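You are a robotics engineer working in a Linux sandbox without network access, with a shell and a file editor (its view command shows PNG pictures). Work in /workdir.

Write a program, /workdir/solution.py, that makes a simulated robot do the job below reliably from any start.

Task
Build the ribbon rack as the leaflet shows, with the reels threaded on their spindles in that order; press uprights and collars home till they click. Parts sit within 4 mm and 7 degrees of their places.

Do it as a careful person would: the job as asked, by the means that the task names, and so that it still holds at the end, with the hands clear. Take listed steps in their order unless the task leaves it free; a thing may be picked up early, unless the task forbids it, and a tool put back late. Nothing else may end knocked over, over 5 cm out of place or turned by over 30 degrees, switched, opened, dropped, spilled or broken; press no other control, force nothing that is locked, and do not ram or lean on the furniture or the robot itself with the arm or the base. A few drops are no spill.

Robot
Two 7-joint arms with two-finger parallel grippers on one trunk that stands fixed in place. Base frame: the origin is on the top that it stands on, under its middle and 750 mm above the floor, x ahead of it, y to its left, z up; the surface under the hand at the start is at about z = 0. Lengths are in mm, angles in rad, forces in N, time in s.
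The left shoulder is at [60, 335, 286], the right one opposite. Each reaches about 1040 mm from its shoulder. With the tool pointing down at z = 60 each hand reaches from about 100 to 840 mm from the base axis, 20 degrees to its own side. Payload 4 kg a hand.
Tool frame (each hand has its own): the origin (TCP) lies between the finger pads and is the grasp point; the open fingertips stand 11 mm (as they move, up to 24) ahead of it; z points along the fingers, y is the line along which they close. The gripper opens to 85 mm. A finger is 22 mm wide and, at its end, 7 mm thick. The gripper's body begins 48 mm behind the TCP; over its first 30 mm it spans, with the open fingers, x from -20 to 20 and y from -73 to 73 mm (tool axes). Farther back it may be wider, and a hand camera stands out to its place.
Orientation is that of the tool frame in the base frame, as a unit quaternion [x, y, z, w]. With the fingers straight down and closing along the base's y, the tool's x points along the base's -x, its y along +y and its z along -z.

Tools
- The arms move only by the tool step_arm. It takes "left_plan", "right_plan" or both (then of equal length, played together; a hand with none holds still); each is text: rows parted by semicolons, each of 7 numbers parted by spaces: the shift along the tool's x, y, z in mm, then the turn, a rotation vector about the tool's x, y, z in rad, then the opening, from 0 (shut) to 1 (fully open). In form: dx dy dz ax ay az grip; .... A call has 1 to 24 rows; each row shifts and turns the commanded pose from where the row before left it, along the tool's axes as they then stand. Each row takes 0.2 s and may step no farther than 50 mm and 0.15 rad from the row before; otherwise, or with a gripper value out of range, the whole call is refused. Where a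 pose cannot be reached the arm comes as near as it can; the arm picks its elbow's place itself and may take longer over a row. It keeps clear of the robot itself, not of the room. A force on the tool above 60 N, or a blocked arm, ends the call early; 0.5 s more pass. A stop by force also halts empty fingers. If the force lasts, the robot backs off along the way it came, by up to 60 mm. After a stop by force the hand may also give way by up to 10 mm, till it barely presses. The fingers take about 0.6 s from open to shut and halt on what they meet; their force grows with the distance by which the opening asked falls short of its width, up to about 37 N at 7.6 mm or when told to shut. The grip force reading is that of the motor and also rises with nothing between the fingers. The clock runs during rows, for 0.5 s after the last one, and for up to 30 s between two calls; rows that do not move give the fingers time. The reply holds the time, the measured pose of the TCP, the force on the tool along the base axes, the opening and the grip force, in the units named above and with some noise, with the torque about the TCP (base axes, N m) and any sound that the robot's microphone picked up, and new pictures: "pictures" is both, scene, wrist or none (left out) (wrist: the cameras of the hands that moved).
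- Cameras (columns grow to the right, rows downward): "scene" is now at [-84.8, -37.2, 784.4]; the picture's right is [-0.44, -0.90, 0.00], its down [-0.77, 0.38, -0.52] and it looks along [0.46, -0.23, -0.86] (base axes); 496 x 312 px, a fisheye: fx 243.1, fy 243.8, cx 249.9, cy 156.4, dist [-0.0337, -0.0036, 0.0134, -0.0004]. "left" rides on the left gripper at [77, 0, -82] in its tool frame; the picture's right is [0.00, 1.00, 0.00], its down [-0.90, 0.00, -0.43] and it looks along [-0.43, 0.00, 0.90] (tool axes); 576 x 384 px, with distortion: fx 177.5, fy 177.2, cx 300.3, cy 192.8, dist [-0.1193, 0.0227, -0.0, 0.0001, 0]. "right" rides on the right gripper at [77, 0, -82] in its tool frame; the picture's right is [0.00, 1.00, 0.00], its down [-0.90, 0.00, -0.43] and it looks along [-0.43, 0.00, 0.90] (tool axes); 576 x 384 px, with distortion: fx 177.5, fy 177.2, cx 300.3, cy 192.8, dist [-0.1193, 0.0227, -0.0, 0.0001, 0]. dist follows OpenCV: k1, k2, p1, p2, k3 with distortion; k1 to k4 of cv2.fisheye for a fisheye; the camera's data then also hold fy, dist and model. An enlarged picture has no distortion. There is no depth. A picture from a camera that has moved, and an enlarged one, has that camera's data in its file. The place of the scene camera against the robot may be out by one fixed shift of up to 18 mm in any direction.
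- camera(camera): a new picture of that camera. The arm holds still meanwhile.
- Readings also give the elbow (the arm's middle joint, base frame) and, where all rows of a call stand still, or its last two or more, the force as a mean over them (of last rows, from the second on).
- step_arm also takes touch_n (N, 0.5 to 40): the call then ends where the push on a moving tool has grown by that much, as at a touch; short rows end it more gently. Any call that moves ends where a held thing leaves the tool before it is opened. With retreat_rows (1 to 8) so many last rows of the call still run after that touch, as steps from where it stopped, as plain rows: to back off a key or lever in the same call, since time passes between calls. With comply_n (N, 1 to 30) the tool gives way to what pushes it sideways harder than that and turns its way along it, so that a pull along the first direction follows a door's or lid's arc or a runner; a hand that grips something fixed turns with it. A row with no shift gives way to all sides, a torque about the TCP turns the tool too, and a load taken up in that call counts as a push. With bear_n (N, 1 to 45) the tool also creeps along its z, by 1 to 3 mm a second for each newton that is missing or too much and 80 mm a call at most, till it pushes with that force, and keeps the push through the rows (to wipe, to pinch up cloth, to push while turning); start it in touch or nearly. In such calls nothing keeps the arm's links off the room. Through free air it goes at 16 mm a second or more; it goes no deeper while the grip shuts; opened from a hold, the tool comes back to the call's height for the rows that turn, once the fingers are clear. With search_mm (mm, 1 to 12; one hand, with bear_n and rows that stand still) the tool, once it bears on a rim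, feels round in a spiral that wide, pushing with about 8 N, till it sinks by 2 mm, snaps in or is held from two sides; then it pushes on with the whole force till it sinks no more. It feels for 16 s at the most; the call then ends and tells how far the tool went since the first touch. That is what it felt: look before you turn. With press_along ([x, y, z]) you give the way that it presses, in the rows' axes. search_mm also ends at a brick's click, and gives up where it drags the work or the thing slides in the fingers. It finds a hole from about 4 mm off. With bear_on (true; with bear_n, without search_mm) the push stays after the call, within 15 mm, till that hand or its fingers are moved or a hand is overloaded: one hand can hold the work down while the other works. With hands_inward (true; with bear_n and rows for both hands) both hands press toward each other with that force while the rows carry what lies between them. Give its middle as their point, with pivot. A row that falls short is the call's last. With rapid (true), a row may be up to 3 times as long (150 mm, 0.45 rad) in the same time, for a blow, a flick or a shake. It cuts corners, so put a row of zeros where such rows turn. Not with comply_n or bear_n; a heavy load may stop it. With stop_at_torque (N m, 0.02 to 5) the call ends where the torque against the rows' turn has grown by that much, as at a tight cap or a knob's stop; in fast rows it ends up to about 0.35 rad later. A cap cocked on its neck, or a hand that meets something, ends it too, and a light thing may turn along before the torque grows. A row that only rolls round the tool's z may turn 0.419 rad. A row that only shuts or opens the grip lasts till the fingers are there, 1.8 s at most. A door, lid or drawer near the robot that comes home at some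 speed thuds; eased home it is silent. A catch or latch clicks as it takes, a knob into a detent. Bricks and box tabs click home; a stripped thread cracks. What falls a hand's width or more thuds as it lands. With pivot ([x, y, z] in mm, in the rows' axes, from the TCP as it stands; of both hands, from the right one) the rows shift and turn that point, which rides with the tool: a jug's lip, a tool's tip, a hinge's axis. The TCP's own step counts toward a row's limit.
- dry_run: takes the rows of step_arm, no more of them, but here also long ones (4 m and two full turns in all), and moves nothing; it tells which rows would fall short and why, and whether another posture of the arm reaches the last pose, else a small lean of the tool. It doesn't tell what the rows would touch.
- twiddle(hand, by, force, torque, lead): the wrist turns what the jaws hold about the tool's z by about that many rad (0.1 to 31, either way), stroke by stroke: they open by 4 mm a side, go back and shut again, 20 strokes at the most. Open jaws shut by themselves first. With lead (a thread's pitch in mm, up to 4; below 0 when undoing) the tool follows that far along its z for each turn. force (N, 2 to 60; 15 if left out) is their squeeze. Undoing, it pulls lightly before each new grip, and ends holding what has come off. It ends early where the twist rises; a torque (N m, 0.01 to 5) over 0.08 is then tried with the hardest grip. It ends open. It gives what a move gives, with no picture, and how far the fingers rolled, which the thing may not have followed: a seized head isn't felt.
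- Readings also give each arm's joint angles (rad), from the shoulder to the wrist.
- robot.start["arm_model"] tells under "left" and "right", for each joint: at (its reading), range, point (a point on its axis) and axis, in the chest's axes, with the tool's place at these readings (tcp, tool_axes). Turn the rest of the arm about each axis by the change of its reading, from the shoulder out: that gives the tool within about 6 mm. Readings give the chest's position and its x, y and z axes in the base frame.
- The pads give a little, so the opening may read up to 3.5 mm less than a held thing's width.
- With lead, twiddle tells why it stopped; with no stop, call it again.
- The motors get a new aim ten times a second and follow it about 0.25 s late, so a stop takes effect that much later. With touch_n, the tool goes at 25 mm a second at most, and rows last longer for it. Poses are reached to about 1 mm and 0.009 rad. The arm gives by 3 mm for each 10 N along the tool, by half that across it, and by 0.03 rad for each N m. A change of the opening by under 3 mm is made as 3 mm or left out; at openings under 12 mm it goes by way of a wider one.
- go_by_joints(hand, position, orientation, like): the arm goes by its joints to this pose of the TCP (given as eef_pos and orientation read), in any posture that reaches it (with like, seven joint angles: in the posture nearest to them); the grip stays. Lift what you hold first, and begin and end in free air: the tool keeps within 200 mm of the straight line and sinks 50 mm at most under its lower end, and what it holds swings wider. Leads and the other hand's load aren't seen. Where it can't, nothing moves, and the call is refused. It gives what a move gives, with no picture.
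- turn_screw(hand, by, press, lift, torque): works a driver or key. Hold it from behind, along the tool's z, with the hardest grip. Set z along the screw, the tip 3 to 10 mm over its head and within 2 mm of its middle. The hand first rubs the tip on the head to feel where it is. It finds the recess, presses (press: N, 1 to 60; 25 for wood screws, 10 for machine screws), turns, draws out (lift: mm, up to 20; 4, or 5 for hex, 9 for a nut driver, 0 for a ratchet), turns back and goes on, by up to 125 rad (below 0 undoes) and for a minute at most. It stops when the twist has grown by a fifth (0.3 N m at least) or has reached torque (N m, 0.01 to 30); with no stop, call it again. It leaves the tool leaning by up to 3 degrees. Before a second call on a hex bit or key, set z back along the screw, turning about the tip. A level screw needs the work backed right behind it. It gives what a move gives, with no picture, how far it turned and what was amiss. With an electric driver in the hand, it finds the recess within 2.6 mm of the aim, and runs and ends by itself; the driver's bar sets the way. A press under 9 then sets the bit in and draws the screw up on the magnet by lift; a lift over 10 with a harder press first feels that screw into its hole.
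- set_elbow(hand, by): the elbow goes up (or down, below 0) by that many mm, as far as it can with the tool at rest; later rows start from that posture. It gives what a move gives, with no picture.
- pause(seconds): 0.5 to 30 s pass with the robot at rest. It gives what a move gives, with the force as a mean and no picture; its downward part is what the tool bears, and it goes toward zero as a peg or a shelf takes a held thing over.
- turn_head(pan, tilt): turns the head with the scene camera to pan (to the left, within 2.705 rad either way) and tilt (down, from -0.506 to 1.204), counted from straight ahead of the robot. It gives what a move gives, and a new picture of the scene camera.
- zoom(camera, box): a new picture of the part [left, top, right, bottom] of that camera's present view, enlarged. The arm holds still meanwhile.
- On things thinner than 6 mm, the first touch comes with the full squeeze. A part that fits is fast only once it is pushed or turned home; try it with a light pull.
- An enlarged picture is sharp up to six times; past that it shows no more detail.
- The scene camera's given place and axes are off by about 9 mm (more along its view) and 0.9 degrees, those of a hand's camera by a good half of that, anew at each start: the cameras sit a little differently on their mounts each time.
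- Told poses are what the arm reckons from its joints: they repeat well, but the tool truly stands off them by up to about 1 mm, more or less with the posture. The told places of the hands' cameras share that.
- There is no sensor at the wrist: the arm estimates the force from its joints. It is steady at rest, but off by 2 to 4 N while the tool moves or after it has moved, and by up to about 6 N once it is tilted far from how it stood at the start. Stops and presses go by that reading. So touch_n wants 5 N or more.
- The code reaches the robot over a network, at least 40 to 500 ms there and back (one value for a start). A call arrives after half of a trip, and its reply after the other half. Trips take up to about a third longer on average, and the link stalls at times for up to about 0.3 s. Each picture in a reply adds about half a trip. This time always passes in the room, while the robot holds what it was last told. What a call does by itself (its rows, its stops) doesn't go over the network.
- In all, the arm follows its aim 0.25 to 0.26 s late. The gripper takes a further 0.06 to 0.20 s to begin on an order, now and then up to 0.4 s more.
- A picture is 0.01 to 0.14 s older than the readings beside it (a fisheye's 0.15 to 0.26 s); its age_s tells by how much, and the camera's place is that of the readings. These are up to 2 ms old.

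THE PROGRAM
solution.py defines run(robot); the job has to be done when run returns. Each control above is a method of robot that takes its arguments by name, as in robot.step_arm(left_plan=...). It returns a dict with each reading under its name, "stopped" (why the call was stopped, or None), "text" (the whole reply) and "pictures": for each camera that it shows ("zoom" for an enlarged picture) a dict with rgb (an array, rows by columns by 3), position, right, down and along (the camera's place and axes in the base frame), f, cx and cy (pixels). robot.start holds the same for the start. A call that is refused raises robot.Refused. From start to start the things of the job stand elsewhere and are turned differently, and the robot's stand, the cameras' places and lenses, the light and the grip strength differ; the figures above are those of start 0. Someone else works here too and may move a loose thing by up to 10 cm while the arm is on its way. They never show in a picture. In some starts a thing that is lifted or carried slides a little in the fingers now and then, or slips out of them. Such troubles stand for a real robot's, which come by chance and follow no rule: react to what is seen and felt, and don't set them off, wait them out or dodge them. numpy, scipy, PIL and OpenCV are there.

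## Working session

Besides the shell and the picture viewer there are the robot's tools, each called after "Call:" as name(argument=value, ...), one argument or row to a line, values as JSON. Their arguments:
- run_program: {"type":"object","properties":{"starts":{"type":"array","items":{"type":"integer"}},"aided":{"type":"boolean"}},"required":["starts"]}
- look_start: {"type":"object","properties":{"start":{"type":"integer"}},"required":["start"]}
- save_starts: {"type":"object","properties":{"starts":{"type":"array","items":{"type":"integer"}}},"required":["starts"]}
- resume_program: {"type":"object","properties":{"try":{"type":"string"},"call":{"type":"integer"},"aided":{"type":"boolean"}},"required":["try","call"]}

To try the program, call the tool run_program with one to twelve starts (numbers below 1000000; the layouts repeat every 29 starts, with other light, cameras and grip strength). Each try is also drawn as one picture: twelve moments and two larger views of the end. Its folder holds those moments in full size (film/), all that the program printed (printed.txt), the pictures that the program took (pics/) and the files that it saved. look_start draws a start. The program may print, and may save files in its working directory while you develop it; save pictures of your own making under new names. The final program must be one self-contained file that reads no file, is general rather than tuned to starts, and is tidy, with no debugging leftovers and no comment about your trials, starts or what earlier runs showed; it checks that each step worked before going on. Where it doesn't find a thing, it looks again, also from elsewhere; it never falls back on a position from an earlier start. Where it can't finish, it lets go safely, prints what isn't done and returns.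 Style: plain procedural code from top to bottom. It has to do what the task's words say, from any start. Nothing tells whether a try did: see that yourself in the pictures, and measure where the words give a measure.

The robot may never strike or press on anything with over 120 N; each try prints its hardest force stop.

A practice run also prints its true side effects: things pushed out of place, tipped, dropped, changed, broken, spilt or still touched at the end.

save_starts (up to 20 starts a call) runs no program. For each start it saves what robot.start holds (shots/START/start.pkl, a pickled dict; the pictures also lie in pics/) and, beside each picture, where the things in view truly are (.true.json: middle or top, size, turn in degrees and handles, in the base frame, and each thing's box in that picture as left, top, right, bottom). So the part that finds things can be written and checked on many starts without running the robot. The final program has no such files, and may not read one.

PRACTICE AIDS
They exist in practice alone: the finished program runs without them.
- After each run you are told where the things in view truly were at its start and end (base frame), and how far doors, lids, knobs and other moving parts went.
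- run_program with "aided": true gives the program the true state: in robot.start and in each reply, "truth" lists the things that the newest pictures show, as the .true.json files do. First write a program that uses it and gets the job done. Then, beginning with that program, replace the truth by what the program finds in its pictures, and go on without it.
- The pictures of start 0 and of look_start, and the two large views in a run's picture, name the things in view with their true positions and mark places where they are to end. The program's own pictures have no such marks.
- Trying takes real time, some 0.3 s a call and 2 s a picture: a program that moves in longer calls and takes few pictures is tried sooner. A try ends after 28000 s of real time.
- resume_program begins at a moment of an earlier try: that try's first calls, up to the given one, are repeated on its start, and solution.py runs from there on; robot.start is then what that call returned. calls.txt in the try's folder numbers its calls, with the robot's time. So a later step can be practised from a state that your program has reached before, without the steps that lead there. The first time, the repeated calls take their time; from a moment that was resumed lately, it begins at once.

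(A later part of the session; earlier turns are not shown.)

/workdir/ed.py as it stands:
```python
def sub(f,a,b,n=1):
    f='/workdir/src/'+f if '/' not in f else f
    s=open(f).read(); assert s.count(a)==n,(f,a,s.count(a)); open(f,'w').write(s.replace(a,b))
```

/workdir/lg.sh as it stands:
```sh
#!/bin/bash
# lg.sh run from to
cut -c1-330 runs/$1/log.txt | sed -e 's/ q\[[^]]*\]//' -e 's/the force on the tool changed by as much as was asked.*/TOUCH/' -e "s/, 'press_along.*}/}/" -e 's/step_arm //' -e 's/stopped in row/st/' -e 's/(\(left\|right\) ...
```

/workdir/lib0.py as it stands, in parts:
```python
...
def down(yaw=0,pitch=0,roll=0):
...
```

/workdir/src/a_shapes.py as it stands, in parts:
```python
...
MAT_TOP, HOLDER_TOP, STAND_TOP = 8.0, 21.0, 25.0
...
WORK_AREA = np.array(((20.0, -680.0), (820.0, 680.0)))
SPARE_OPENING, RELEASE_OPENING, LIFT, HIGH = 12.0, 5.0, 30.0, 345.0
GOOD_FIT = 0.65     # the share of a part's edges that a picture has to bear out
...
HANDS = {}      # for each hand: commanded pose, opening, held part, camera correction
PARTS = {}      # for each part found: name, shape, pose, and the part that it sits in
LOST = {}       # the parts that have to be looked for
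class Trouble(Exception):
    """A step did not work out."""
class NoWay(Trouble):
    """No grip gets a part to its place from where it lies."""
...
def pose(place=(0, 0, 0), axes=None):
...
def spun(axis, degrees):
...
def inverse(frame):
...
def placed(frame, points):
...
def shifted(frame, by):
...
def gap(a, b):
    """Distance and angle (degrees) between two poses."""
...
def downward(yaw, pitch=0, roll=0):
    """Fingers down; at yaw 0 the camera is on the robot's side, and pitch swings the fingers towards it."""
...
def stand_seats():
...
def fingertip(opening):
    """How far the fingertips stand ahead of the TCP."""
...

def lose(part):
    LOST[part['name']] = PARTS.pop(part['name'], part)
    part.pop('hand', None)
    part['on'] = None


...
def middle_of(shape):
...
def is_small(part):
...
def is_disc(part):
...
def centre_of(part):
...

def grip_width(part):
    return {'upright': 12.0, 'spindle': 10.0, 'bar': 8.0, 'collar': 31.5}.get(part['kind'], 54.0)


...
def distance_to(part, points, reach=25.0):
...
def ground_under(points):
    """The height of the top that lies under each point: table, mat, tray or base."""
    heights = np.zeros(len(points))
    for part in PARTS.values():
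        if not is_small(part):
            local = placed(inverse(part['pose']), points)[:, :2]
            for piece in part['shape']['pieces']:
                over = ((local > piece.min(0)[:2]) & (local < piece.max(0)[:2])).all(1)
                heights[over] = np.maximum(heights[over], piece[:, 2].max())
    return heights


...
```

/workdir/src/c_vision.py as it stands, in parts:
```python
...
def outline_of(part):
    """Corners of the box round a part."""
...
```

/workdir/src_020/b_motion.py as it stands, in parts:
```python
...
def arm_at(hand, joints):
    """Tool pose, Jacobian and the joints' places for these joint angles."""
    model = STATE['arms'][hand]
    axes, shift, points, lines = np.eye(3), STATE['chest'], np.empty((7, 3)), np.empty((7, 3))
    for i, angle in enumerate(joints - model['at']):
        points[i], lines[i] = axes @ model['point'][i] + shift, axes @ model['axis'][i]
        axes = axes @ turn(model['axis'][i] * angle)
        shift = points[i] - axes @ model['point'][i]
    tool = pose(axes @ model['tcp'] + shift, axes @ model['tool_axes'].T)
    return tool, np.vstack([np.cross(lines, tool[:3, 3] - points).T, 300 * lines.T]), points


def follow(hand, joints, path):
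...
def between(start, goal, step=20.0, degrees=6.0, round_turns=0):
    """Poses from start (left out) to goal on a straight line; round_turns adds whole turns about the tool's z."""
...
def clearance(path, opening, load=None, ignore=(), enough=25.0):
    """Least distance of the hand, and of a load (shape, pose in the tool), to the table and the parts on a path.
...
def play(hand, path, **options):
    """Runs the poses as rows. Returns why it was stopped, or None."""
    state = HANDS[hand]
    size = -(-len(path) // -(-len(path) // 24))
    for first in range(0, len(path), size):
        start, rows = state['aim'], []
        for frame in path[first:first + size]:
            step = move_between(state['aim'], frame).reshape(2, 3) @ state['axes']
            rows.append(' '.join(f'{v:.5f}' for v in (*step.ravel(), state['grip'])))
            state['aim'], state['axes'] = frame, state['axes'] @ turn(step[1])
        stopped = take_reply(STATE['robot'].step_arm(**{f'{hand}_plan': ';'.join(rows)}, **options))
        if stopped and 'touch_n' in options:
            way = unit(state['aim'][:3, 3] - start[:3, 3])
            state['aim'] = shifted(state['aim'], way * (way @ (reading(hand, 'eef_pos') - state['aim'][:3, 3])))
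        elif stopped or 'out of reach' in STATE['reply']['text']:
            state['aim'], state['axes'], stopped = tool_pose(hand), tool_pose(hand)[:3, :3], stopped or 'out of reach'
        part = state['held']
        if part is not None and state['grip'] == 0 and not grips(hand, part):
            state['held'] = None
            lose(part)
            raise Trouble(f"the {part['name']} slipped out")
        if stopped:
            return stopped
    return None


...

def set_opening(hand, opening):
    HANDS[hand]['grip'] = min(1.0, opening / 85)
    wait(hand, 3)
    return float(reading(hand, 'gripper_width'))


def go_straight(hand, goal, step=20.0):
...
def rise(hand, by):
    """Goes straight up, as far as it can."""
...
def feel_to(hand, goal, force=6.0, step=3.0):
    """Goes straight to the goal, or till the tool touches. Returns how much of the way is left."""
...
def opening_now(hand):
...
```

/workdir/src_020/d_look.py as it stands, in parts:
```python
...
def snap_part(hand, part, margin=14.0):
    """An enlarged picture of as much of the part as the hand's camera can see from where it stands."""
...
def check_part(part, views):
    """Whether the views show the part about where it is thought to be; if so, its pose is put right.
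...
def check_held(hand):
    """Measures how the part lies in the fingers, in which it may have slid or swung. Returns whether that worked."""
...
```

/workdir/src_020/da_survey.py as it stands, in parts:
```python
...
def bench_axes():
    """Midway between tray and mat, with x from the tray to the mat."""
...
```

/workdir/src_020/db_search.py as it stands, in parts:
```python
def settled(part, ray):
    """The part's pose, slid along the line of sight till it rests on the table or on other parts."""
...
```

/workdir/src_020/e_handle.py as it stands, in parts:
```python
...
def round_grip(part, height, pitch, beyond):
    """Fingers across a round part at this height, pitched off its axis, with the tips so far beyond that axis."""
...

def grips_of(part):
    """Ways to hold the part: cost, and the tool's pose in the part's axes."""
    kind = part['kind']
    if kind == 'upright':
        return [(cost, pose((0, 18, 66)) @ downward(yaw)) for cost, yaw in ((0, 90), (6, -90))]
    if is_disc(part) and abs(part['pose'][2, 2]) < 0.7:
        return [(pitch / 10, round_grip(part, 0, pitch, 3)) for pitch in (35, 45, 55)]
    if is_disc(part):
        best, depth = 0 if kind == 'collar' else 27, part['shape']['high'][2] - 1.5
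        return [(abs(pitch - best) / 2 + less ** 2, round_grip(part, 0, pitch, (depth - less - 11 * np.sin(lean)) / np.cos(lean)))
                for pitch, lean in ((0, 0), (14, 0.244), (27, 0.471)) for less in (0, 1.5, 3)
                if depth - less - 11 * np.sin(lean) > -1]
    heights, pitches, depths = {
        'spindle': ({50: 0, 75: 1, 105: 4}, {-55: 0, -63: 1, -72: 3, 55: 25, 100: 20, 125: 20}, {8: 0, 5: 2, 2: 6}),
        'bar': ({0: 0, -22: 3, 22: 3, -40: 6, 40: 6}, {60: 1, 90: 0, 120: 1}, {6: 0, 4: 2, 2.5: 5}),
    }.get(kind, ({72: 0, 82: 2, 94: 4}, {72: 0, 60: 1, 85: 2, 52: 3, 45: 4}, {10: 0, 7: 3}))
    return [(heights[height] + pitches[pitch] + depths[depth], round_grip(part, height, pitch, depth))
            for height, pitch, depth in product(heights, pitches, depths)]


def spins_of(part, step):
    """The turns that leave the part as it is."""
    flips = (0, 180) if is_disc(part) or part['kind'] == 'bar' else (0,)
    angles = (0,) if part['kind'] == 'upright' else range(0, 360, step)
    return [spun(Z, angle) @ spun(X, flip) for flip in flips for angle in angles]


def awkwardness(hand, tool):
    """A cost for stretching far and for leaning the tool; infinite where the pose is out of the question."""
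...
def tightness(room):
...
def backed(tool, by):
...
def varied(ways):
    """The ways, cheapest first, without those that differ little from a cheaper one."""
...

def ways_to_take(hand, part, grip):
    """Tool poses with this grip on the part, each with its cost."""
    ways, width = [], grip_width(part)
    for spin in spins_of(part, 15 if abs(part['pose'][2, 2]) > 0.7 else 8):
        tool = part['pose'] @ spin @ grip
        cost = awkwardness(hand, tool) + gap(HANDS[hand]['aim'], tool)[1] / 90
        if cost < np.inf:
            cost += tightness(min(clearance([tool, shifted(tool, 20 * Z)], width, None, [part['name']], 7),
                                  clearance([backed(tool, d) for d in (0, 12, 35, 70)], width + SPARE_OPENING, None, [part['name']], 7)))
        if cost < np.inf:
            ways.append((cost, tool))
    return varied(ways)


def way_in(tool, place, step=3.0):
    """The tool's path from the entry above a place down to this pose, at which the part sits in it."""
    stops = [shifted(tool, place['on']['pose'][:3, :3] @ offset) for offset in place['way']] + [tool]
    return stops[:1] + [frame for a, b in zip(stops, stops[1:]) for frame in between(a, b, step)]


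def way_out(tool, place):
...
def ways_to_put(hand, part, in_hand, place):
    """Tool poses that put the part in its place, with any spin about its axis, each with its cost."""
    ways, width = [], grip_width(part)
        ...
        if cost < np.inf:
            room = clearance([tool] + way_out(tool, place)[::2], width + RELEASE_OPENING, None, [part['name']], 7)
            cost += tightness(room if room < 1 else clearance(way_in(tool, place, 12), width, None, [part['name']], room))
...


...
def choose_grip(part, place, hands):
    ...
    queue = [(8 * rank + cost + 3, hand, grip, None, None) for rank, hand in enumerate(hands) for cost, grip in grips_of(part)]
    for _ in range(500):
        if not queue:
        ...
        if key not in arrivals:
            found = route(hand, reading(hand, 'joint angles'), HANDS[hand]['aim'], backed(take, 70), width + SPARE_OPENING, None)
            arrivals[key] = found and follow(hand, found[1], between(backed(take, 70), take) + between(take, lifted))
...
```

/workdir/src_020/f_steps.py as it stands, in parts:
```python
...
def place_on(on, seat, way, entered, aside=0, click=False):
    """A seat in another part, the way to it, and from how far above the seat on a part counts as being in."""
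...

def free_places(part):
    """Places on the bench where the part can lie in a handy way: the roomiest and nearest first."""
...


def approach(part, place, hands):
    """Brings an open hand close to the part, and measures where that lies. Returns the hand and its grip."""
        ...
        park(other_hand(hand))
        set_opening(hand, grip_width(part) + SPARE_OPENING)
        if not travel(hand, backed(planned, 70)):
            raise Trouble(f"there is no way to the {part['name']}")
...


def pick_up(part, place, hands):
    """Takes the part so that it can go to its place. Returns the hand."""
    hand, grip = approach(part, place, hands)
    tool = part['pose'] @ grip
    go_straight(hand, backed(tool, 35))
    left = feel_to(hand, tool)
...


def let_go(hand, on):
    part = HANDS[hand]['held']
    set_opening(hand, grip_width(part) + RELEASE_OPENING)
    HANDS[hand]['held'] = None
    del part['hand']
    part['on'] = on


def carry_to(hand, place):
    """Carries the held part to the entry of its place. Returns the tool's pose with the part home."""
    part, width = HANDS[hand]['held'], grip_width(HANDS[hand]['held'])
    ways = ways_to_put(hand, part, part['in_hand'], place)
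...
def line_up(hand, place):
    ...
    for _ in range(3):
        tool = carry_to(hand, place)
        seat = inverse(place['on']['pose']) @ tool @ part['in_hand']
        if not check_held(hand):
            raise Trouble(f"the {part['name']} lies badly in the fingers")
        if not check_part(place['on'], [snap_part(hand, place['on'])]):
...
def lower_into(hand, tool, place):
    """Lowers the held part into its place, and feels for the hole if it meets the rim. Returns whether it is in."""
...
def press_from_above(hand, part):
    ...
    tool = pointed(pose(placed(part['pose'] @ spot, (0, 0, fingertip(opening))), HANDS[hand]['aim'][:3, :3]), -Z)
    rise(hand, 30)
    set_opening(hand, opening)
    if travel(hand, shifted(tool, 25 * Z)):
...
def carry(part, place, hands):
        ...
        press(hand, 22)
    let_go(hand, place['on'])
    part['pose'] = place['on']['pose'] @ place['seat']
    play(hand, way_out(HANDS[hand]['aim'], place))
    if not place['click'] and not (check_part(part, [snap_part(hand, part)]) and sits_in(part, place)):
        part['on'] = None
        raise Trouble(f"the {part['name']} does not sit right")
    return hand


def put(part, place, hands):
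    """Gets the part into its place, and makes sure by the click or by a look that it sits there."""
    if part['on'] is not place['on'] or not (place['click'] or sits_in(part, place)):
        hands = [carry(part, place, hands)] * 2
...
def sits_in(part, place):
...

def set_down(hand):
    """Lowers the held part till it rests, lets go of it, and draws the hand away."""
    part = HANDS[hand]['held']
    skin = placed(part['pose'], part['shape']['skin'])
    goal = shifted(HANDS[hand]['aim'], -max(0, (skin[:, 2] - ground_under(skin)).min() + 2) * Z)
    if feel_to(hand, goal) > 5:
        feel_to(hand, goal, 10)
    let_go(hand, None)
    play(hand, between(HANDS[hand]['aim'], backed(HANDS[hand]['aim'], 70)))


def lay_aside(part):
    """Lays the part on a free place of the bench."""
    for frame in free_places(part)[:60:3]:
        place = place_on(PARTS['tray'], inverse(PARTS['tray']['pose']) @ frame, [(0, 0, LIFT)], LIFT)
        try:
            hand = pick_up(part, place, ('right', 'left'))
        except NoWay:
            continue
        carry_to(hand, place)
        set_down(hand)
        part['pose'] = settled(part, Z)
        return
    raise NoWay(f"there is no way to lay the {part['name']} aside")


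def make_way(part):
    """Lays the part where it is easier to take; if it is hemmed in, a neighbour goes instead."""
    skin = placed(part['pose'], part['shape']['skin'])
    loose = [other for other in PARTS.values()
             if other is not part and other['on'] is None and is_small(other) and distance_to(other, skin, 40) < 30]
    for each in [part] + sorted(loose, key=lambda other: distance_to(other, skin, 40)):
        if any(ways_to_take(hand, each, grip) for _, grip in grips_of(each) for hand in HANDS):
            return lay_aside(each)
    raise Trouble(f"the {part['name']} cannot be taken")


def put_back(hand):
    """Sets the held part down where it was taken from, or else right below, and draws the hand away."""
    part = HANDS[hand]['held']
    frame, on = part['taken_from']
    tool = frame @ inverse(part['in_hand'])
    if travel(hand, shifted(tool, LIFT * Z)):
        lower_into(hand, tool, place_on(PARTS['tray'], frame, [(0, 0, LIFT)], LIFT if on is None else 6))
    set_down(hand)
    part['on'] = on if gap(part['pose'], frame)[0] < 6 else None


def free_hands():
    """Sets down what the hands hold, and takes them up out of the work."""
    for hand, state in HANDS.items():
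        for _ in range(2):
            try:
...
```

```bash
cd /workdir; cat ins.py; python3 ins.py upright 018 019 020 | cut -c1-200
```

```text
import glob,re,sys
kind=sys.argv[1]
for f in sorted(sum((glob.glob(f'runs/{r}*/log.txt') for r in sys.argv[2:]),[])):
    L=open(f).read().split('\n');out=[]
    for i,l in enumerate(L):
        if re.search('held ('+kind+')',l):
            s=re.search(r'(0\.\d\d|1\.00) d(\[.*?\]) r(\[.*?\])',l);t=f"c{l.split()[0][1:]} {s.group(1)} {s.group(2)}{s.group(3)}"
            for m in L[i+2:i+22]:
                if 'grip case' in m or 'held' in m: break
                if 'TROUBLE' in m: t+=' TROUBLE';break
                g=re.search(r'p\[(.*?), (.*?), (.*?)\] e\[(.*?)\] F\[(.*?)\] w(\S+)',m)
                if not g: continue
                if 'touch_n' in m or 'search' in m:
                    e=[float(x) for x in g.group(4).split()];t+=f" {'S' if 'search' in m else 'T'}({e[0]},{e[1]},{e[2]}|{g.group(5).split(',')[2].strip()})"
                if 'snap' in m and 'heard' in m: t+=f" snap@{g.group(5).split(',')[2].strip()}"
            out.append(re.sub(r'\s+',' ',t))
    for o in out: print(f[5:-8],o)
018_start11 c92 0.90 [ 0.5 0.3 -3.3][ 0.1 -0.1 0. ] T(-0.2,0.9,3.2|1.7) snap@16.7
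018_start11 c112 0.86 [ 0.3 -0. -0.1][-0.2 0.1 -0. ] T(0.5,-0.2,2.5|2.2) snap@23.5
018_start18 c92 0.81 [-0.1 0.8 0.5][0.7 0.1 0. ] T(0.0,-0.0,2.9|1.9) snap@24.5
018_start18 c113 0.85 [-0.5 0.7 0.7][ 0.3 0. -0. ] T(0.6,-0.4,13.8|1.2) T(0.4,-0.5,13.8|0.7)
018_start3 c93 0.87 [-0.2 1. -1.3][ 0.2 -0. 0. ] T(-0.6,0.6,11.1|-0.3) T(-0.5,0.2,1.9|3.4) snap@17.4
018_start3 c113 0.80 [-0.2 0.9 -1. ][ 0.5 -0. -0. ] T(0.6,-0.2,1.7|3.6) snap@19.5
018_start4 c92 0.85 [-0.7 -0.3 -0.7][ 0. 0.2 -0. ] T(0.0,0.1,2.1|3.1) snap@24.0
018_start4 c113 0.83 [ 0.3 -0.5 -0.9][ 0.1 0.4 -0. ] T(-0.5,0.2,2.7|2.5) T(0.3,0.5,4.8|0.9) snap@28.0
018_start6 c99 0.82 [-0.4 0.3 0.3][-0.2 -0. -0. ] T(-0.2,-0.0,2.5|1.4) snap@18.7
018_start6 c119 0.85 [-0.6 0. 0.3][-0.1 -0. -0. ] T(-0.7,-0.1,12.4|-0.4) T(-0.6,-0.0,12.5|1.3)
019_start1 c90 0.83 [-0.7 -0.3 -0.3][ 0. 0. -0.] T(-0.3,0.8,12.9|-0.2) T(-0.3,0.2,2.0|3.9) snap@15.3
019_start1 c111 0.85 [ 0.4 -0.4 -0.1][-0.1 -0.5 0. ] T(0.4,-0.7,12.7|1.1) T(0.3,-0.6,12.5|0.9)
019_start10 c94 0.86 [-0.4 -0.1 -0.4][-0. -0.1 0. ] T(0.9,0.1,2.5|1.8) T(0.4,0.5,4.5|2.7) snap@24.3
019_start10 c127 0.83 [-1.5 -0.3 -0.4][0.1 1.5 0. ] T(-0.4,0.1,2.6|2.1) snap@21.6
019_start13 c101 0.85 [-0.1 -0.1 -1.2][-0. 0.7 0. ] T(0.6,0.8,2.4|5.0) snap@20.9
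019_start13 c121 0.79 [-0.5 -0. -1.8][ 0. -0.2 -0. ] T(0.5,-0.2,1.4|0.5) snap@20.1
019_start14 c95 0.80 [ 0.9 -0.4 -0.6][-0. -0.3 -0. ] T(0.0,0.4,11.4|2.2) T(0.1,0.4,1.4|2.8) snap@14.6
019_start14 c116 0.84 [-1.6 -0. -0.5][ 0.1 1.2 -0. ] T(-0.5,-0.2,11.4|0.3) T(-0.4,-0.3,10.5|0.1)
019_start2 c85 0.75 [-0. -0.7 0.4][ 0. 0.5 -0. ] T(0.2,0.3,2.8|4.3) snap@20.1
019_start2 c105 0.81 [-1.2 -0.7 -5.9][0.1 1.1 0. ] T(-0.7,0.2,8.8|0.9) snap@15.3
019_start3 c86 0.83 [-0.5 1.3 0.5][ 0. -0. 0.] T(-0.2,0.6,12.4|-0.5) T(0.1,0.2,2.2|6.2) snap@17.3
019_start3 c106 0.82 [-0.6 -1.6 -0.3][-1.2 0.1 0. ] T(0.3,0.3,11.7|2.3) T(0.8,-1.5,6.6|10.9) T(0.1,0.5,13.4|2.3)
019_start5 c92 0.76 [ 0.6 -0.2 -0.6][ 0. -0.3 -0. ] T(-0.0,0.1,12.4|1.3) T(-0.3,0.1,2.5|5.8) T(0.9,0.4,4.5|6.2) snap@25.5
019_start5 c125 0.82 [-0.6 -0.2 0.4][-0.1 0.8 -0. ] T(-0.2,0.1,3.1|2.9) snap@21.8
019_start7 c95 0.84 [ 0.4 -0.8 0.1][-0. -0.3 0. ] T(-0.7,0.3,12.6|0.8) T(-0.7,0.2,12.5|1.7)
019_start7 c119 0.84 [ 0.1 -0.8 -0.7][-0. -0.3 0. ] T(0.5,-0.1,2.3|1.4) snap@15.4
019_start8 c97 0.85 [-0.6 -0.3 -6.5][-0.2 -0. -0. ]
019_start8 c100 0.77 [ 0.4 -0.3 0.8][-0.9 -0.2 -0. ] T(0.2,0.0,13.7|0.9) T(0.3,0.7,13.1|0.3)
019_start8 c121 0.87 [-0.4 0.3 -0.8][0.3 0.1 0. ] T(-0.0,-0.4,13.3|0.9) T(-0.7,0.0,11.5|0.4) S(-6.3,3.3,-3.6|8.6) T(0.5,-0.1,12.1|-0.7) snap@10.8 T(1.6,-1.5,35.6|0.6)
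019_start9 c101 0.84 [ 0.8 -0. 0.7][-0.1 0.6 -0. ] T(0.2,0.3,2.6|3.2) snap@17.2
019_start9 c121 0.87 [ 0.1 -0.1 -0.4][-0. 0.2 0. ] T(-0.2,-0.4,2.2|0.2) snap@19.6
020_start0 c85 0.84 [ 0.1 -0.2 1. ][-0.1 0.6 -0. ] T(0.4,0.4,2.6|1.3) snap@20.1
020_start0 c107 0.78 [-1.5 -0.9 -5.5][-0.4 1.8 0. ] T(-0.1,-0.1,3.2|5.0) T(0.7,-0.2,4.8|1.1) snap@30.0
020_start1 c95 0.84 [ 0.6 -0.3 -1. ][-0. -0.2 -0. ] T(0.5,-0.1,12.1|2.1) T(0.5,-0.0,12.1|2.7)
020_start1 c118 0.84 [-1.6 -0.2 -0.4][0.1 0.5 0. ] T(-0.4,-0.7,13.3|0.5) T(-0.1,-0.6,3.0|4.3) T(0.6,0.1,5.2|2.4) snap@31.4
020_start10 c99 0.84 [ 0.7 -0.2 0.3][-0. -0.2 0. ] T(0.2,0.5,1.7|3.4) T(0.3,1.4,4.4|3.4) snap@24.5
020_start10 c131 0.85 [-2.1 -0.1 -1.7][ 0. 0.5 -0. ] T(-0.7,0.1,10.3|1.5) T(-0.0,0.1,2.1|5.1) snap@18.2
020_start14 c92 0.82 [ 0.2 -0.4 0.1][ 0. 0. -0.] T(0.2,0.2,1.8|3.9) snap@15.7
020_start14 c111 0.86 [ 0.3 -0.3 0.2][-0. -0.3 -0. ] T(0.1,0.1,2.5|2.5) snap@23.1
020_start2 c90 0.72 [-0.5 -0.5 -0.5][0. 0.4 0. ] T(-0.0,0.5,2.2|1.5) snap@18.8
020_start2 c112 0.79 [-0.7 -0.7 -1.9][ 0. 0.4 -0. ] T(-0.4,-0.0,11.1|2.2) T(-0.4,0.3,10.9|1.3)
020_start3 c86 0.83 [-0.6 -0.8 0.6][-1. 0.1 -0. ] T(-0.4,-0.1,11.8|1.0) T(-0.0,-0.9,10.1|-0.1)
020_start3 c107 0.73 [-0.6 0.2 -1. ][ 0. -0. 0.] T(0.1,0.3,1.5|1.9) snap@22.8
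020_start4 c93 0.86 [-0.3 -0.7 0.4][ 0.1 0.4 -0. ] T(0.4,-0.2,2.6|3.1) T(0.7,0.5,4.4|2.2) snap@25.9
020_start4 c126 0.81 [ -2.3 -0.1 -12.3][0.5 3.5 0. ]
020_start4 c130 0.86 [-0.7 0.2 0.1][ 0.1 0.5 -0. ] T(-0.1,0.1,13.4|0.6) T(-0.2,0.4,12.5|0.0)
020_start5 c91 0.78 [-1.2 -0.2 -0.9][-0.1 1. -0. ] T(0.3,0.3,11.0|4.0) T(0.5,0.2,9.7|2.9)
020_start5 c150 0.82 [-0.5 0.1 0.8][-0. 0.5 -0. ] T(0.6,-0.2,3.1|2.1) snap@15.5
020_start8 c98 0.85 [ 0.3 -2. -13.1][-1.9 -0.4 -0. ]
020_start8 c102 0.82 [ 0.1 -0. 0.2][-0.1 -0. 0. ] T(-0.5,0.3,11.8|0.6) T(-0.4,-0.2,2.4|3.0) snap@14.4
020_start8 c121 0.86 [-0.9 -0.9 -1.6][0.3 0.1 0. ] T(-1.0,-0.2,10.7|0.6) T(-0.4,-0.2,1.2|-0.7) snap@23.5
020_start9 c105 0.84 [ 0.6 -0.3 0.3][-0. 0.3 -0. ] T(0.5,0.2,2.4|0.3) snap@19.2
020_start9 c126 0.86 [-2.6 -0.8 0.2][-0.1 0.9 -0. ] T(0.5,0.9,13.3|0.8) T(0.7,0.8,13.1|1.0)
020_start9 c213 0.92 [9.2 1.2 6.5][ 0.3 -2.6 -0. ]
020_start9 c216 0.87 [ 0.3 -0.3 -0.4][ 0. -0.2 0. ] T(0.0,-0.5,1.9|1.0) snap@21.4
```

```bash
cd /workdir; for s in 1 3 4 8; do n=$(grep TROUBLE runs/020_start$s/log.txt | head -1 | cut -d' ' -f1 | tr -d '['); echo "== $s"; ./lg.sh 020_start$s $((n-7)) $((n)) | cut -c1-200; grep " stock " runs/020_start$s/log.txt | cut -c1-900 | grep -o "stock.*LOST[^{]*\|'spindle[^)]*)\|'bar[^)]*)\|'collar[^)]*)" | tr '\n' ' '; echo; done; grep " stock " runs/020_start9/log.txt | grep -o "^[^{]*\|'spindle[^)]*)\|'bar[^)]*)\|'collar[^)]*)" | tr '\n' ' '
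```

```text
== 1
  284 right 16r  t542.7 p[715.4, -330.1, 96.5] e[ 1.  -0.8 -0.1] F[-3.2, -2.2, 2.3] w43.5 
  285 right 1r  t543.5 p[714.1, -328.9, 96.0] e[-0.3  0.4 -0.6] F[-2.8, -2.0, 1.1] w43.5 
[286 t543.5] fit 75 k88 c286 rest collar 1 0.97 d[-0.3  0.  -0.4] r[-0.  0.  2.] at [ 714.1 -329.3    5.1]
  287 right 2r  t544.8 p[713.8, -329.2, 61.2] e[-0.3  0.1  0. ] F[-2.1, -3.4, 1.0] w43.5 
  288 right 12r {'touch_n': 6.0} t547.8 p[714.1, -328.9, 26.4] e[-0.   0.4  0.2] F[-2.0, -2.3, 1.0] w43.5 
  289 right 3r  t549.4 p[714.2, -328.9, 26.8] e[0.1 0.4 0.6] F[-2.0, -2.2, 1.0] w0.0 
  290 right 3r  t551.0 p[714.2, -328.9, 26.7] e[0.1 0.4 0.5] F[-2.0, -2.3, 0.9] w43.5 
  291 right 4r  t552.5 p[713.8, -328.6, 96.3] e[-0.3  0.7  0.1] F[-2.6, -1.1, 0.1] w43.5 
[291 t552.5] TROUBLE the fingers missed the collar 1
stock 36 LOST []  'spindle 2': ([480.0, -213.0, 83.0], 4) 'spindle 1': ([601.0, -212.0, 16.0], 98) 'bar': ([595.0, -323.0, 20.0], 87) 'collar 1': ([714.0, -329.0, 6.0], 0) 'collar 2': ([569.0, -214.0, 13.0], 2) stock 104 LOST []  'spindle 2': ([479.0, -276.0, 83.0], 0) 'spindle 1': ([646.0, -170.0, 15.0], 99) 'bar': ([595.0, -323.0, 20.0], 87) 'collar 2': ([569.0, -214.0, 13.0], 2) 'collar 1': ([710.0, -360.0, 5.0], 0) 
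== 3
  312 left 2r  t602.0 p[357.4, 222.1, 56.2] e[ 0.5 -0.4 -0.6] F[2.2, 1.3, 2.6] w66.3 
  313 left 12r {'touch_n': 6.0} t605.0 p[350.6, 208.4, 25.8] e[ 1.6 -0.3  0.2] F[2.8, 3.1, 1.2] w66.3 
  314 left 3r  t606.5 p[350.5, 208.6, 26.0] e[ 1.5 -0.1  0.4] F[1.6, 3.7, 2.0] w52.7 
  315 left 6r  t608.3 p[350.0, 209.0, 56.5] e[1.  0.3 0.9] F[3.7, 1.5, -0.9] w52.7 
  316 left 24r  t614.1 p[469.8, -224.7, 193.6] e[3.1 0.1 0.7] F[2.3, 2.1, -0.2] w52.7 
  317 left 1r  t614.9 p[466.6, -224.5, 192.9] e[-0.1  0.3  0. ] F[3.6, 0.8, 1.7] w52.7 
[318 t614.9] fit 74 k88 c318 held purple 0.98 d[ 0.4  0.1 -0.7] r[-0.4  0.2  0.7] at [ 467.5 -230.9  178.9]
[319 t614.9] fit 75 k89 c319 rest spindle 2 0.63 d[ 0.  -0.1  0. ] r[-3.9 -3.1 -0. ] at [ 471.6 -283.2    9.1]
[319 t614.9] TROUBLE the spindle 2 is not where it was
stock 31 LOST []  'spindle 1': ([470.0, -282.0, 83.0], 0) 'spindle 2': ([465.0, -222.0, 83.0], 0) 'bar': ([686.0, -295.0, 11.0], 87) 'collar 1': ([556.0, -215.0, 12.0], 0) 'collar 2': ([688.0, -347.0, 10.0], 16) stock 101 LOST []  'spindle 2': ([472.0, -284.0, 84.0], 1) 'bar': ([686.0, -295.0, 11.0], 87) 'collar 2': ([688.0, -347.0, 10.0], 16) 
== 4
[432 t805.0] fit 101 k117 c432 held teal 0.96 d[-0.4 -0.9  0.4] r[-1.6 -0.1 -0.4] at [ 478.3 -220.5  180.2]
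[433 t805.0] fit 102 k118 c433 rest spindle 1 0.94 d[ 0. -0. -0.] r[0.1 0.1 0. ] at [ 480.1 -275.     8.8]
  434 left 3r  t806.9 p[479.7, -267.7, 193.0] e[ 0.1 -0.1  0.7] F[-2.0, -3.8, 2.4] w53.5 
  435 left 1r  t807.7 p[479.1, -267.7, 192.6] e[-0.5 -0.1  0.3] F[0.4, -3.0, 1.9] w53.5 
  436 left 21r {'touch_n': 6} t812.5 p[479.8, -268.7, 131.8] e[-0.1 -1.1 -0.5] F[0.1, -1.8, 1.0] w53.5 
  437 left 3r  t813.9 p[479.3, -268.5, 131.7] e[-0.6 -0.9 -0.6] F[-0.8, -2.5, 1.3] w59.5 
  438 left 6r  t815.7 p[478.5, -268.4, 192.3] e[-1.1 -0.8  0. ] F[0.9, -2.9, 3.2] w59.5 
[439 t815.7] fit 103 k119 c439 rest teal 0.95 d[-0.9 -0.5 -0.2] r[-0.   0.  -0.2] at [ 478.6 -275.4  119.1]
[439 t815.7] TROUBLE there is no way to get the collar 2 to its place
[439 t815.7] grip case 121 bar right pitch 90 z 0 cpu 0.4
stock 35 LOST []  'spindle 2': ([479.0, -216.0, 84.0], 0) 'spindle 1': ([407.0, -461.0, 11.0], 95) 'bar': ([606.0, -334.0, 20.0], 87) 'collar 1': ([570.0, -215.0, 14.0], 0) 'collar 2': ([570.0, -279.0, 14.0], 0) stock 129 LOST []  'spindle 1': ([480.0, -275.0, 83.0], 0) 'bar': ([615.0, -331.0, 16.0], 90) 'collar 2': ([570.0, -279.0, 14.0], 0) 
== 8
  337 left 2r  t776.5 p[407.6, 105.6, 63.0] e[0.8 1.2 0.1] F[1.0, -0.3, 1.2] w66.5 
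  338 left 12r {'touch_n': 6.0} t779.7 p[401.6, 95.2, 30.7] e[0.4 0.5 0.9] F[1.4, 0.3, 1.3] w66.5 
  339 left 1r  t780.8 p[401.8, 95.5, 31.8] e[0.4 0.4 0.5] F[1.3, 0.2, 1.0] w66.5 
  340 left 3r  t782.7 p[401.9, 96.0, 31.8] e[0.5 0.9 0.5] F[1.3, -0.1, 0.7] w54.0 
  341 left 5r  t784.5 p[402.6, 95.7, 62.6] e[1.2 0.6 1.3] F[0.7, -1.5, -0.2] w54.0 
  342 left 19r  t790.1 p[480.6, -217.9, 192.8] e[0.4 0.2 1. ] F[1.4, 0.4, 0.0] w54.0 
[343 t790.1] fit 87 k100 c343 held purple 1.00 d[ 0.2 -1.3 -0.5] r[-0.9 -0.5  0.1] at [ 480.7 -225.3  178.9]
[344 t790.1] fit 88 k101 c344 rest spindle 1 0.64 d[-0.  0.  0.] r[-1.4  0.   0. ] at [ 479.2 -273.     8. ]
[344 t790.1] TROUBLE the spindle 1 is not where it was
stock 35 LOST []  'spindle 2': ([480.0, -215.0, 84.0], 0) 'spindle 1': ([594.0, -389.0, 15.0], 91) 'bar': ([441.0, -456.0, 7.0], 90) 'collar 1': ([571.0, -214.0, 13.0], 0) 'collar 2': ([691.0, -397.0, 11.0], 23) stock 113 LOST []  'spindle 1': ([480.0, -276.0, 82.0], 2) 'bar': ([441.0, -456.0, 7.0], 90) 'collar 2': ([691.0, -397.0, 11.0], 23) 
[93 t242.6] stock 39 LOST ['spindle 1']  'spindle 2': ([484.0, -266.0, 83.0], 0) 'bar': ([654.0, -449.0, 12.0], 92) 'collar 1': ([606.0, -407.0, 13.0], 0) 'collar 2': ([574.0, -272.0, 12.0], 0) [196 t447.5] stock 72 LOST ['spindle 1']  'spindle 2': ([484.0, -267.0, 83.0], 0) 'bar': ([654.0, -449.0, 12.0], 92) 'collar 1': ([606.0, -407.0, 13.0], 0) 'collar 2': ([574.0, -272.0, 12.0], 0) [432 t922.4] stock 141 LOST []  'bar': ([654.0, -449.0, 12.0], 92) 'collar 2': ([574.0, -272.0, 12.0], 0) 'spindle 1': ([700.0, -372.0, 18.0], 101) [620 t1340.8] stock 200 LOST ['lower roll']  'bar': ([679.0, -464.0, 12.0], 92) [645 t1403.2] stock 208 LOST ['lower roll']  'bar': ([679.0, -464.0, 12.0], 92) [683 t1497.8] stock 220 LOST ['lower roll']  'bar':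 ([679.0, -464.0, 12.0], 92) [732 t1625.2] stock 234 LOST ['lower roll']  'bar': ([679.0, -464.0, 12.0], 92) [761 t1693.8] stock 244 LOST ['lower roll']  'bar': ([679.0, -464.0, 12.0], 92) [797 t1772.9] stock 256 LOST ['lower roll']  'bar': ([679.0, -464.0, 12.0], 92) 
```

```bash
cd /workdir; cat > /tmp/e2.py <<'E'
exec(open('/workdir/ed.py').read())
def cut(f,a,b,new):
    f='/workdir/src/'+f;s=open(f).read();i=s.index(a);j=s.index(b,i) if b else len(s);open(f,'w').write(s[:i]+new+s[j:])
# shapes
sub('a_shapes.py',"""def grip_width(part):
    return {'upright': 12.0,""",'''def is_flat(part):
    """Whether this is an upright that lies on its face or has been taken up so, by its edges."""
    if part['kind'] != 'upright':
        return False
    return abs(part['in_hand'][1, 0]) < 0.7 if 'in_hand' in part else abs(part['pose'][2, 0]) > 0.7


def grip_width(part):
    return {'upright': 70.0 if is_flat(part) else 12.0,''')
sub('a_shapes.py',"""    LOST[part['name']] = PARTS.pop(part['name'], part)
    part.pop('hand', None)
    part['on'] = None
""","""    LOST[part['name']] = PARTS.pop(part['name'], part)
    release(part, None)
""")
sub('a_shapes.py',"""def lose(part):""","""def release(part, on):
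    part.pop('hand', None)
    part.pop('in_hand', None)
    part['on'] = on


def lose(part):""")
sub('a_shapes.py',"""        if not is_small(part):
            local =""","""        if not is_small(part) and part['kind'] != 'leaflet':
            local =""")
sub('a_shapes.py',"SPARE_OPENING, RELEASE_OPENING, LIFT","SPARE_OPENING, TIGHT_OPENING, LIFT")
# grips
cut('e_handle.py','def grips_of','def spins_of','''def upright_grips(part):
    if is_flat(part):
        return [(abs(pitch - 40) / 5, pose((-5.3 * face, y, 23)) @ spun(Y, 90 * face) @ downward(90, -pitch * side)
                 @ pose((-11 * side, 0, -fingertip(grip_width(part)))) @ spun(Z, 0))
                for face in (np.sign(part['pose'][2, 0]),) for pitch, y in ((30, -17.5), (45, -11.6)) for side in (1,)]
    spots = {(18, 66): 0, (55, 70): 8, (-28, 25): 10, (20, 15): 12, (58, 20): 12}
    return [(spots[spot] + abs(pitch) / 5 + cost, pose((0, *spot)) @ spun(X, pitch) @ downward(yaw))
            for spot in spots for pitch in range(-75, 166, 15) for cost, yaw in ((0, 90), (6, -90))]


def grips_of(part):
    """Ways to hold the part: cost, and the tool's pose in the part's axes."""
    kind = part['kind']
    if kind == 'upright':
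        return upright_grips(part)
    if is_disc(part) and abs(part['pose'][2, 2]) < 0.7:
        return [(pitch / 10, round_grip(part, 0, pitch, 3)) for pitch in (35, 45, 55)]
    if is_disc(part):
        best, depth = 0 if kind == 'collar' else 27, part['shape']['high'][2] - 1.5
        return [(abs(pitch - best) / 2 + less ** 2, round_grip(part, 0, pitch, (depth - less - 11 * np.sin(lean)) / np.cos(lean)))
                for pitch, lean in ((0, 0), (14, 0.244), (27, 0.471)) for less in (0, 1.5, 3)
                if depth - less - 11 * np.sin(lean) > -1]
    heights, pitches, depths = {
        'spindle': ({50: 0, 75: 1, 105: 4}, {-55: 0, -63: 1, -72: 3, 55: 25, 100: 20, 125: 20}, {8: 0, 5: 2, 2: 6}),
        'bar': ({0: 0, -22: 3, 22: 3, -40: 6, 40: 6}, {60: 1, 90: 0, 120: 1}, {6: 0, 4: 2, 2.5: 5, 1: 20}),
    }.get(kind, ({72: 0, 58: 3, 90: 4}, {72: 0, 85: 1, 60: 3, 48: 8, 110: 6, 130: 12, -72: 8, -110: 6, -130: 12},
                 {18: 0, 13: 8, 8: 20, 4: 35}))
    return [(heights[height] + pitches[pitch] + depths[depth], round_grip(part, height, pitch, depth))
            for height, pitch, depth in product(heights, pitches, depths)]


''')
cut('e_handle.py','def ways_to_take','def way_in','''def opening_for(part, tool):
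    """How far the fingers open to come to this pose on the part, less where it is tight; and the room that leaves."""
    path, ways = [backed(tool, by) for by in (0, 12, 35, 70)], []
    for spare in (SPARE_OPENING, TIGHT_OPENING):
        ways.append((grip_width(part) + spare, clearance(path, grip_width(part) + spare, None, (), 5)))
        if ways[-1][1] > 2:
            break
    return max(ways, key=lambda way: way[1])


def ways_to_take(hand, part, grip):
    """Tool poses with this grip on the part, each with its cost."""
    ways = []
    for spin in spins_of(part, 15 if abs(part['pose'][2, 2]) > 0.7 else 8):
        tool = part['pose'] @ spin @ grip
        cost = awkwardness(hand, tool) + gap(HANDS[hand]['aim'], tool)[1] / 90
        if cost < np.inf:
            room = clearance([tool, shifted(tool, 20 * Z)], grip_width(part), None, [part['name']], 7)
            cost += tightness(room if room < 1 else min(room, 1.4 * opening_for(part, tool)[1]))
        if cost < np.inf:
            ways.append((cost, tool))
    return varied(ways)


''')
sub('e_handle.py',"width + RELEASE_OPENING","width + TIGHT_OPENING")
sub('e_handle.py',"""backed(take, 70), width + SPARE_OPENING, None)""","""backed(take, 70), opening_for(part, take)[0], None)""")
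sub('e_handle.py',"for _ in range(500):","for _ in range(700):")
# steps
cut('f_steps.py','def free_places','def approach','''def free_place(frame):
    return place_on(PARTS['tray'], inverse(PARTS['tray']['pose']) @ frame, [(0, 0, LIFT)], LIFT)


def free_places(part):
    """Some places on the bench where the part can rest in a handy way: the roomiest and nearest first.

    An upright is stood on its back edge, from where it can be taken by its faces.
    """
    middle, width, places = middle_of(part['shape']), grip_width(part), []
    if part['kind'] == 'upright':
        lying, grip, width = spun(X, -90), pose((0, 18, 66)) @ spun(X, 30) @ downward(90), 12
    elif is_disc(part):
        lying, grip = pose(), round_grip(part, 0, 0, 0)
    else:
        tilt, pitch = (95, -55) if part['kind'] == 'spindle' else (90, -90)
        lying, grip = spun(Y, tilt), round_grip(part, middle[2], pitch, 0)
    lying = lying @ pose(-middle)
    lying = shifted(lying, (MAT_TOP + 1 - placed(lying, part['shape']['skin'])[:, 2].min()) * Z)
    hole = (PARTS['tray']['pose'] @ stand_seats()[0])[:3, 3]
    for x, y, yaw in product(range(-390, 360, 25), range(-110, 101, 25), range(0, 360, 45)):
        frame = bench_axes() @ pose((x, y, 0)) @ spun(Z, yaw) @ lying
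        cost = min(awkwardness(hand, backed(frame @ grip, 70)) for hand in HANDS)
        if cost < 4 and distance_to(dict(part, pose=frame), [hole], 60) > 55:
            room = clearance([shifted(frame @ grip, 8 * Z)], width + SPARE_OPENING, (part['shape'], inverse(grip)), [part['name']], 30)
            if room > 10:
                corners = outline_of(dict(part, pose=frame))
                step = np.ptp(ground_under(corners + 8 * np.sign(corners - corners.mean(0))))
                places.append((np.hypot(*(frame[:2, 3] - (centre_of(part)[:2] + hole[:2]) / 2)) / 15 + cost + min(step, 8) - room, frame))
    return [free_place(frame) for _, frame in sorted(places, key=lambda place: place[0])[:60:3]]


''')
sub('f_steps.py',"""        set_opening(hand, grip_width(part) + SPARE_OPENING)
        if not travel""","""        set_opening(hand, opening_for(part, planned)[0])
        if not travel""")
sub('f_steps.py',"""    tool = part['pose'] @ grip
    go_straight(hand, backed(tool, 35))""","""    tool, opening = part['pose'] @ grip, opening_now(hand)
    go_straight(hand, backed(tool, 35))""")
sub('f_steps.py',"""        set_opening(hand, grip_width(part) + SPARE_OPENING)
        go_straight(hand, backed(tool, 70))""","""        set_opening(hand, opening)
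        go_straight(hand, backed(tool, 70))""")
sub('f_steps.py',"""    set_opening(hand, grip_width(part) + RELEASE_OPENING)
    HANDS[hand]['held'] = None
    del part['hand']
    part['on'] = on
""","""    set_opening(hand, grip_width(part) + TIGHT_OPENING)
    HANDS[hand]['held'] = None
    release(part, on)
""")
sub('f_steps.py','''Returns the tool's pose with the part home."""
    part, width =''','''Returns the tool's pose with the part home, or None."""
    part, width =''')
sub('f_steps.py',"""            return tool
    raise Trouble(f"there is no way to carry the {part['name']}")
""","""            return tool
    return None
""")
sub('f_steps.py',"""        tool = carry_to(hand, place)
        seat =""","""        tool = carry_to(hand, place)
        if tool is None:
            raise Trouble(f"there is no way to carry the {part['name']}")
        seat =""")
sub('f_steps.py',"    rise(hand, 30)\n    set_opening(hand, opening)","    rise(hand, 55 if part['kind'] == 'upright' else 30)\n    set_opening(hand, opening)")
cut('f_steps.py',"    let_go(hand, place['on'])\n","def put(",'''    let_go(hand, place['on'])
    part['pose'] = place['on']['pose'] @ place['seat']
    play(hand, way_out(HANDS[hand]['aim'], place))
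    if place['on']['kind'] in ('base', 'rack'):
        check_part(place['on'], [snap_part(hand, place['on'])])
    if not place['click'] and not (check_part(part, [snap_part(hand, part)]) and sits_in(part, place)):
        lose(part)
        raise Trouble(f"the {part['name']} does not sit right")
    return hand


''')
cut('f_steps.py',"def set_down","def make_way",'''def set_down(hand):
    """Lowers the held part till it rests, lets go of it, and draws the hand away."""
    part = HANDS[hand]['held']
    skin = placed(part['pose'], part['shape']['skin'])
    goal = shifted(HANDS[hand]['aim'], -max(0, (skin[:, 2] - ground_under(skin)).min() + 2) * Z)
    if feel_to(hand, goal) > 5:
        feel_to(hand, goal, 10)
    let_go(hand, None)
    part['pose'] = settled(part, Z)
    play(hand, between(HANDS[hand]['aim'], backed(HANDS[hand]['aim'], 70)))


def lay_down(hand, places):
    """Sets the held part down on the first of these places that it can get to, or else right below."""
    for place in places:
        if carry_to(hand, place) is not None:
            check_held(hand)
            carry_to(hand, place)
            break
    set_down(hand)


def lay_aside(part):
    """Lays the part on a free place of the bench."""
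    places = free_places(part)
    for place in places:
        try:
            hand = pick_up(part, place, ('right', 'left'))
        except NoWay:
            continue
        return lay_down(hand, [place, *places])
    raise NoWay(f"there is no way to lay the {part['name']} aside")


''')
cut('f_steps.py',"def put_back","def free_hands",'''def put_back(hand):
    """Gets rid of the held part: an upright goes back into its slot, anything else is laid down."""
    part = HANDS[hand]['held']
    frame, on = part['taken_from']
    place = dict(free_place(frame), entered=6)
    if part['kind'] == 'upright' and on is not None and carry_to(hand, place) is not None:
        check_held(hand)
        is_in = lower_into(hand, frame @ inverse(part['in_hand']), place)
        set_down(hand)
        part['on'] = on if is_in else None
    else:
        lay_down(hand, ([place] if on is None else []) + free_places(part))


''')
# motion
sub('b_motion.py',"""        if stopped:
            return stopped
    return None""","""        if stopped and 'held thing left' in stopped:
            return play(hand, between(state['aim'], path[-1]), **options)
        if stopped:
            return stopped
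    return None""")
E
python3 /tmp/e2.py; grep -n "RELEASE_OPENING" src/*.py
```

```text
(no output)
```

```bash
cd /workdir; sed -n '/^def play/,/^def wait/p' src/b_motion.py; sed -n '1,45p' src/e_handle.py; diff <(cat src_020/f_steps.py) src/f_steps.py | grep -c '^[<>]'
```

```text
def play(hand, path, **options):
    """Runs the poses as rows. Returns why it was stopped, or None."""
    state = HANDS[hand]
    size = -(-len(path) // -(-len(path) // 24))
    for first in range(0, len(path), size):
        start, rows = state['aim'], []
        for frame in path[first:first + size]:
            step = move_between(state['aim'], frame).reshape(2, 3) @ state['axes']
            rows.append(' '.join(f'{v:.5f}' for v in (*step.ravel(), state['grip'])))
            state['aim'], state['axes'] = frame, state['axes'] @ turn(step[1])
        stopped = take_reply(STATE['robot'].step_arm(**{f'{hand}_plan': ';'.join(rows)}, **options))
        if stopped and 'touch_n' in options:
            way = unit(state['aim'][:3, 3] - start[:3, 3])
            state['aim'] = shifted(state['aim'], way * (way @ (reading(hand, 'eef_pos') - state['aim'][:3, 3])))
        elif stopped or 'out of reach' in STATE['reply']['text']:
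            state['aim'], state['axes'], stopped = tool_pose(hand), tool_pose(hand)[:3, :3], stopped or 'out of reach'
        part = state['held']
        if part is not None and state['grip'] == 0 and not grips(hand, part):
            state['held'] = None
            lose(part)
            raise Trouble(f"the {part['name']} slipped out")
        if stopped and 'held thing left' in stopped:
            return play(hand, between(state['aim'], path[-1]), **options)
        if stopped:
            return stopped
    return None


def wait(hand, rows=1):
# ---------------------------------------------------------------- choosing grips

def round_grip(part, height, pitch, beyond):
    """Fingers across a round part at this height, pitched off its axis, with the tips so far beyond that axis."""
    return pose((0, 0, height)) @ downward(0, pitch) @ pose((0, 0, beyond - fingertip(grip_width(part))))


def upright_grips(part):
    if is_flat(part):
        return [(abs(pitch - 40) / 5, pose((-5.3 * face, y, 23)) @ spun(Y, 90 * face) @ downward(90, -pitch * side)
                 @ pose((-11 * side, 0, -fingertip(grip_width(part)))) @ spun(Z, 0))
                for face in (np.sign(part['pose'][2, 0]),) for pitch, y in ((30, -17.5), (45, -11.6)) for side in (1,)]
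    spots = {(18, 66): 0, (55, 70): 8, (-28, 25): 10, (20, 15): 12, (58, 20): 12}
    return [(spots[spot] + abs(pitch) / 5 + cost, pose((0, *spot)) @ spun(X, pitch) @ downward(yaw))
            for spot in spots for pitch in range(-75, 166, 15) for cost, yaw in ((0, 90), (6, -90))]


def grips_of(part):
    """Ways to hold the part: cost, and the tool's pose in the part's axes."""
    kind = part['kind']
    if kind == 'upright':
        return upright_grips(part)
    if is_disc(part) and abs(part['pose'][2, 2]) < 0.7:
        return [(pitch / 10, round_grip(part, 0, pitch, 3)) for pitch in (35, 45, 55)]
    if is_disc(part):
        best, depth = 0 if kind == 'collar' else 27, part['shape']['high'][2] - 1.5
        return [(abs(pitch - best) / 2 + less ** 2, round_grip(part, 0, pitch, (depth - less - 11 * np.sin(lean)) / np.cos(lean)))
                for pitch, lean in ((0, 0), (14, 0.244), (27, 0.471)) for less in (0, 1.5, 3)
                if depth - less - 11 * np.sin(lean) > -1]
    heights, pitches, depths = {
        'spindle': ({50: 0, 75: 1, 105: 4}, {-55: 0, -63: 1, -72: 3, 55: 25, 100: 20, 125: 20}, {8: 0, 5: 2, 2: 6}),
        'bar': ({0: 0, -22: 3, 22: 3, -40: 6, 40: 6}, {60: 1, 90: 0, 120: 1}, {6: 0, 4: 2, 2.5: 5, 1: 20}),
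    }.get(kind, ({72: 0, 58: 3, 90: 4}, {72: 0, 85: 1, 60: 3, 48: 8, 110: 6, 130: 12, -72: 8, -110: 6, -130: 12},
                 {18: 0, 13: 8, 8: 20, 4: 35}))
    return [(heights[height] + pitches[pitch] + depths[depth], round_grip(part, height, pitch, depth))
            for height, pitch, depth in product(heights, pitches, depths)]


def spins_of(part, step):
    """The turns that leave the part as it is."""
    flips = (0, 180) if is_disc(part) or part['kind'] == 'bar' else (0,)
    angles = (0,) if part['kind'] == 'upright' else range(0, 360, step)
    return [spun(Z, angle) @ spun(X, flip) for flip in flips for angle in angles]


87
```

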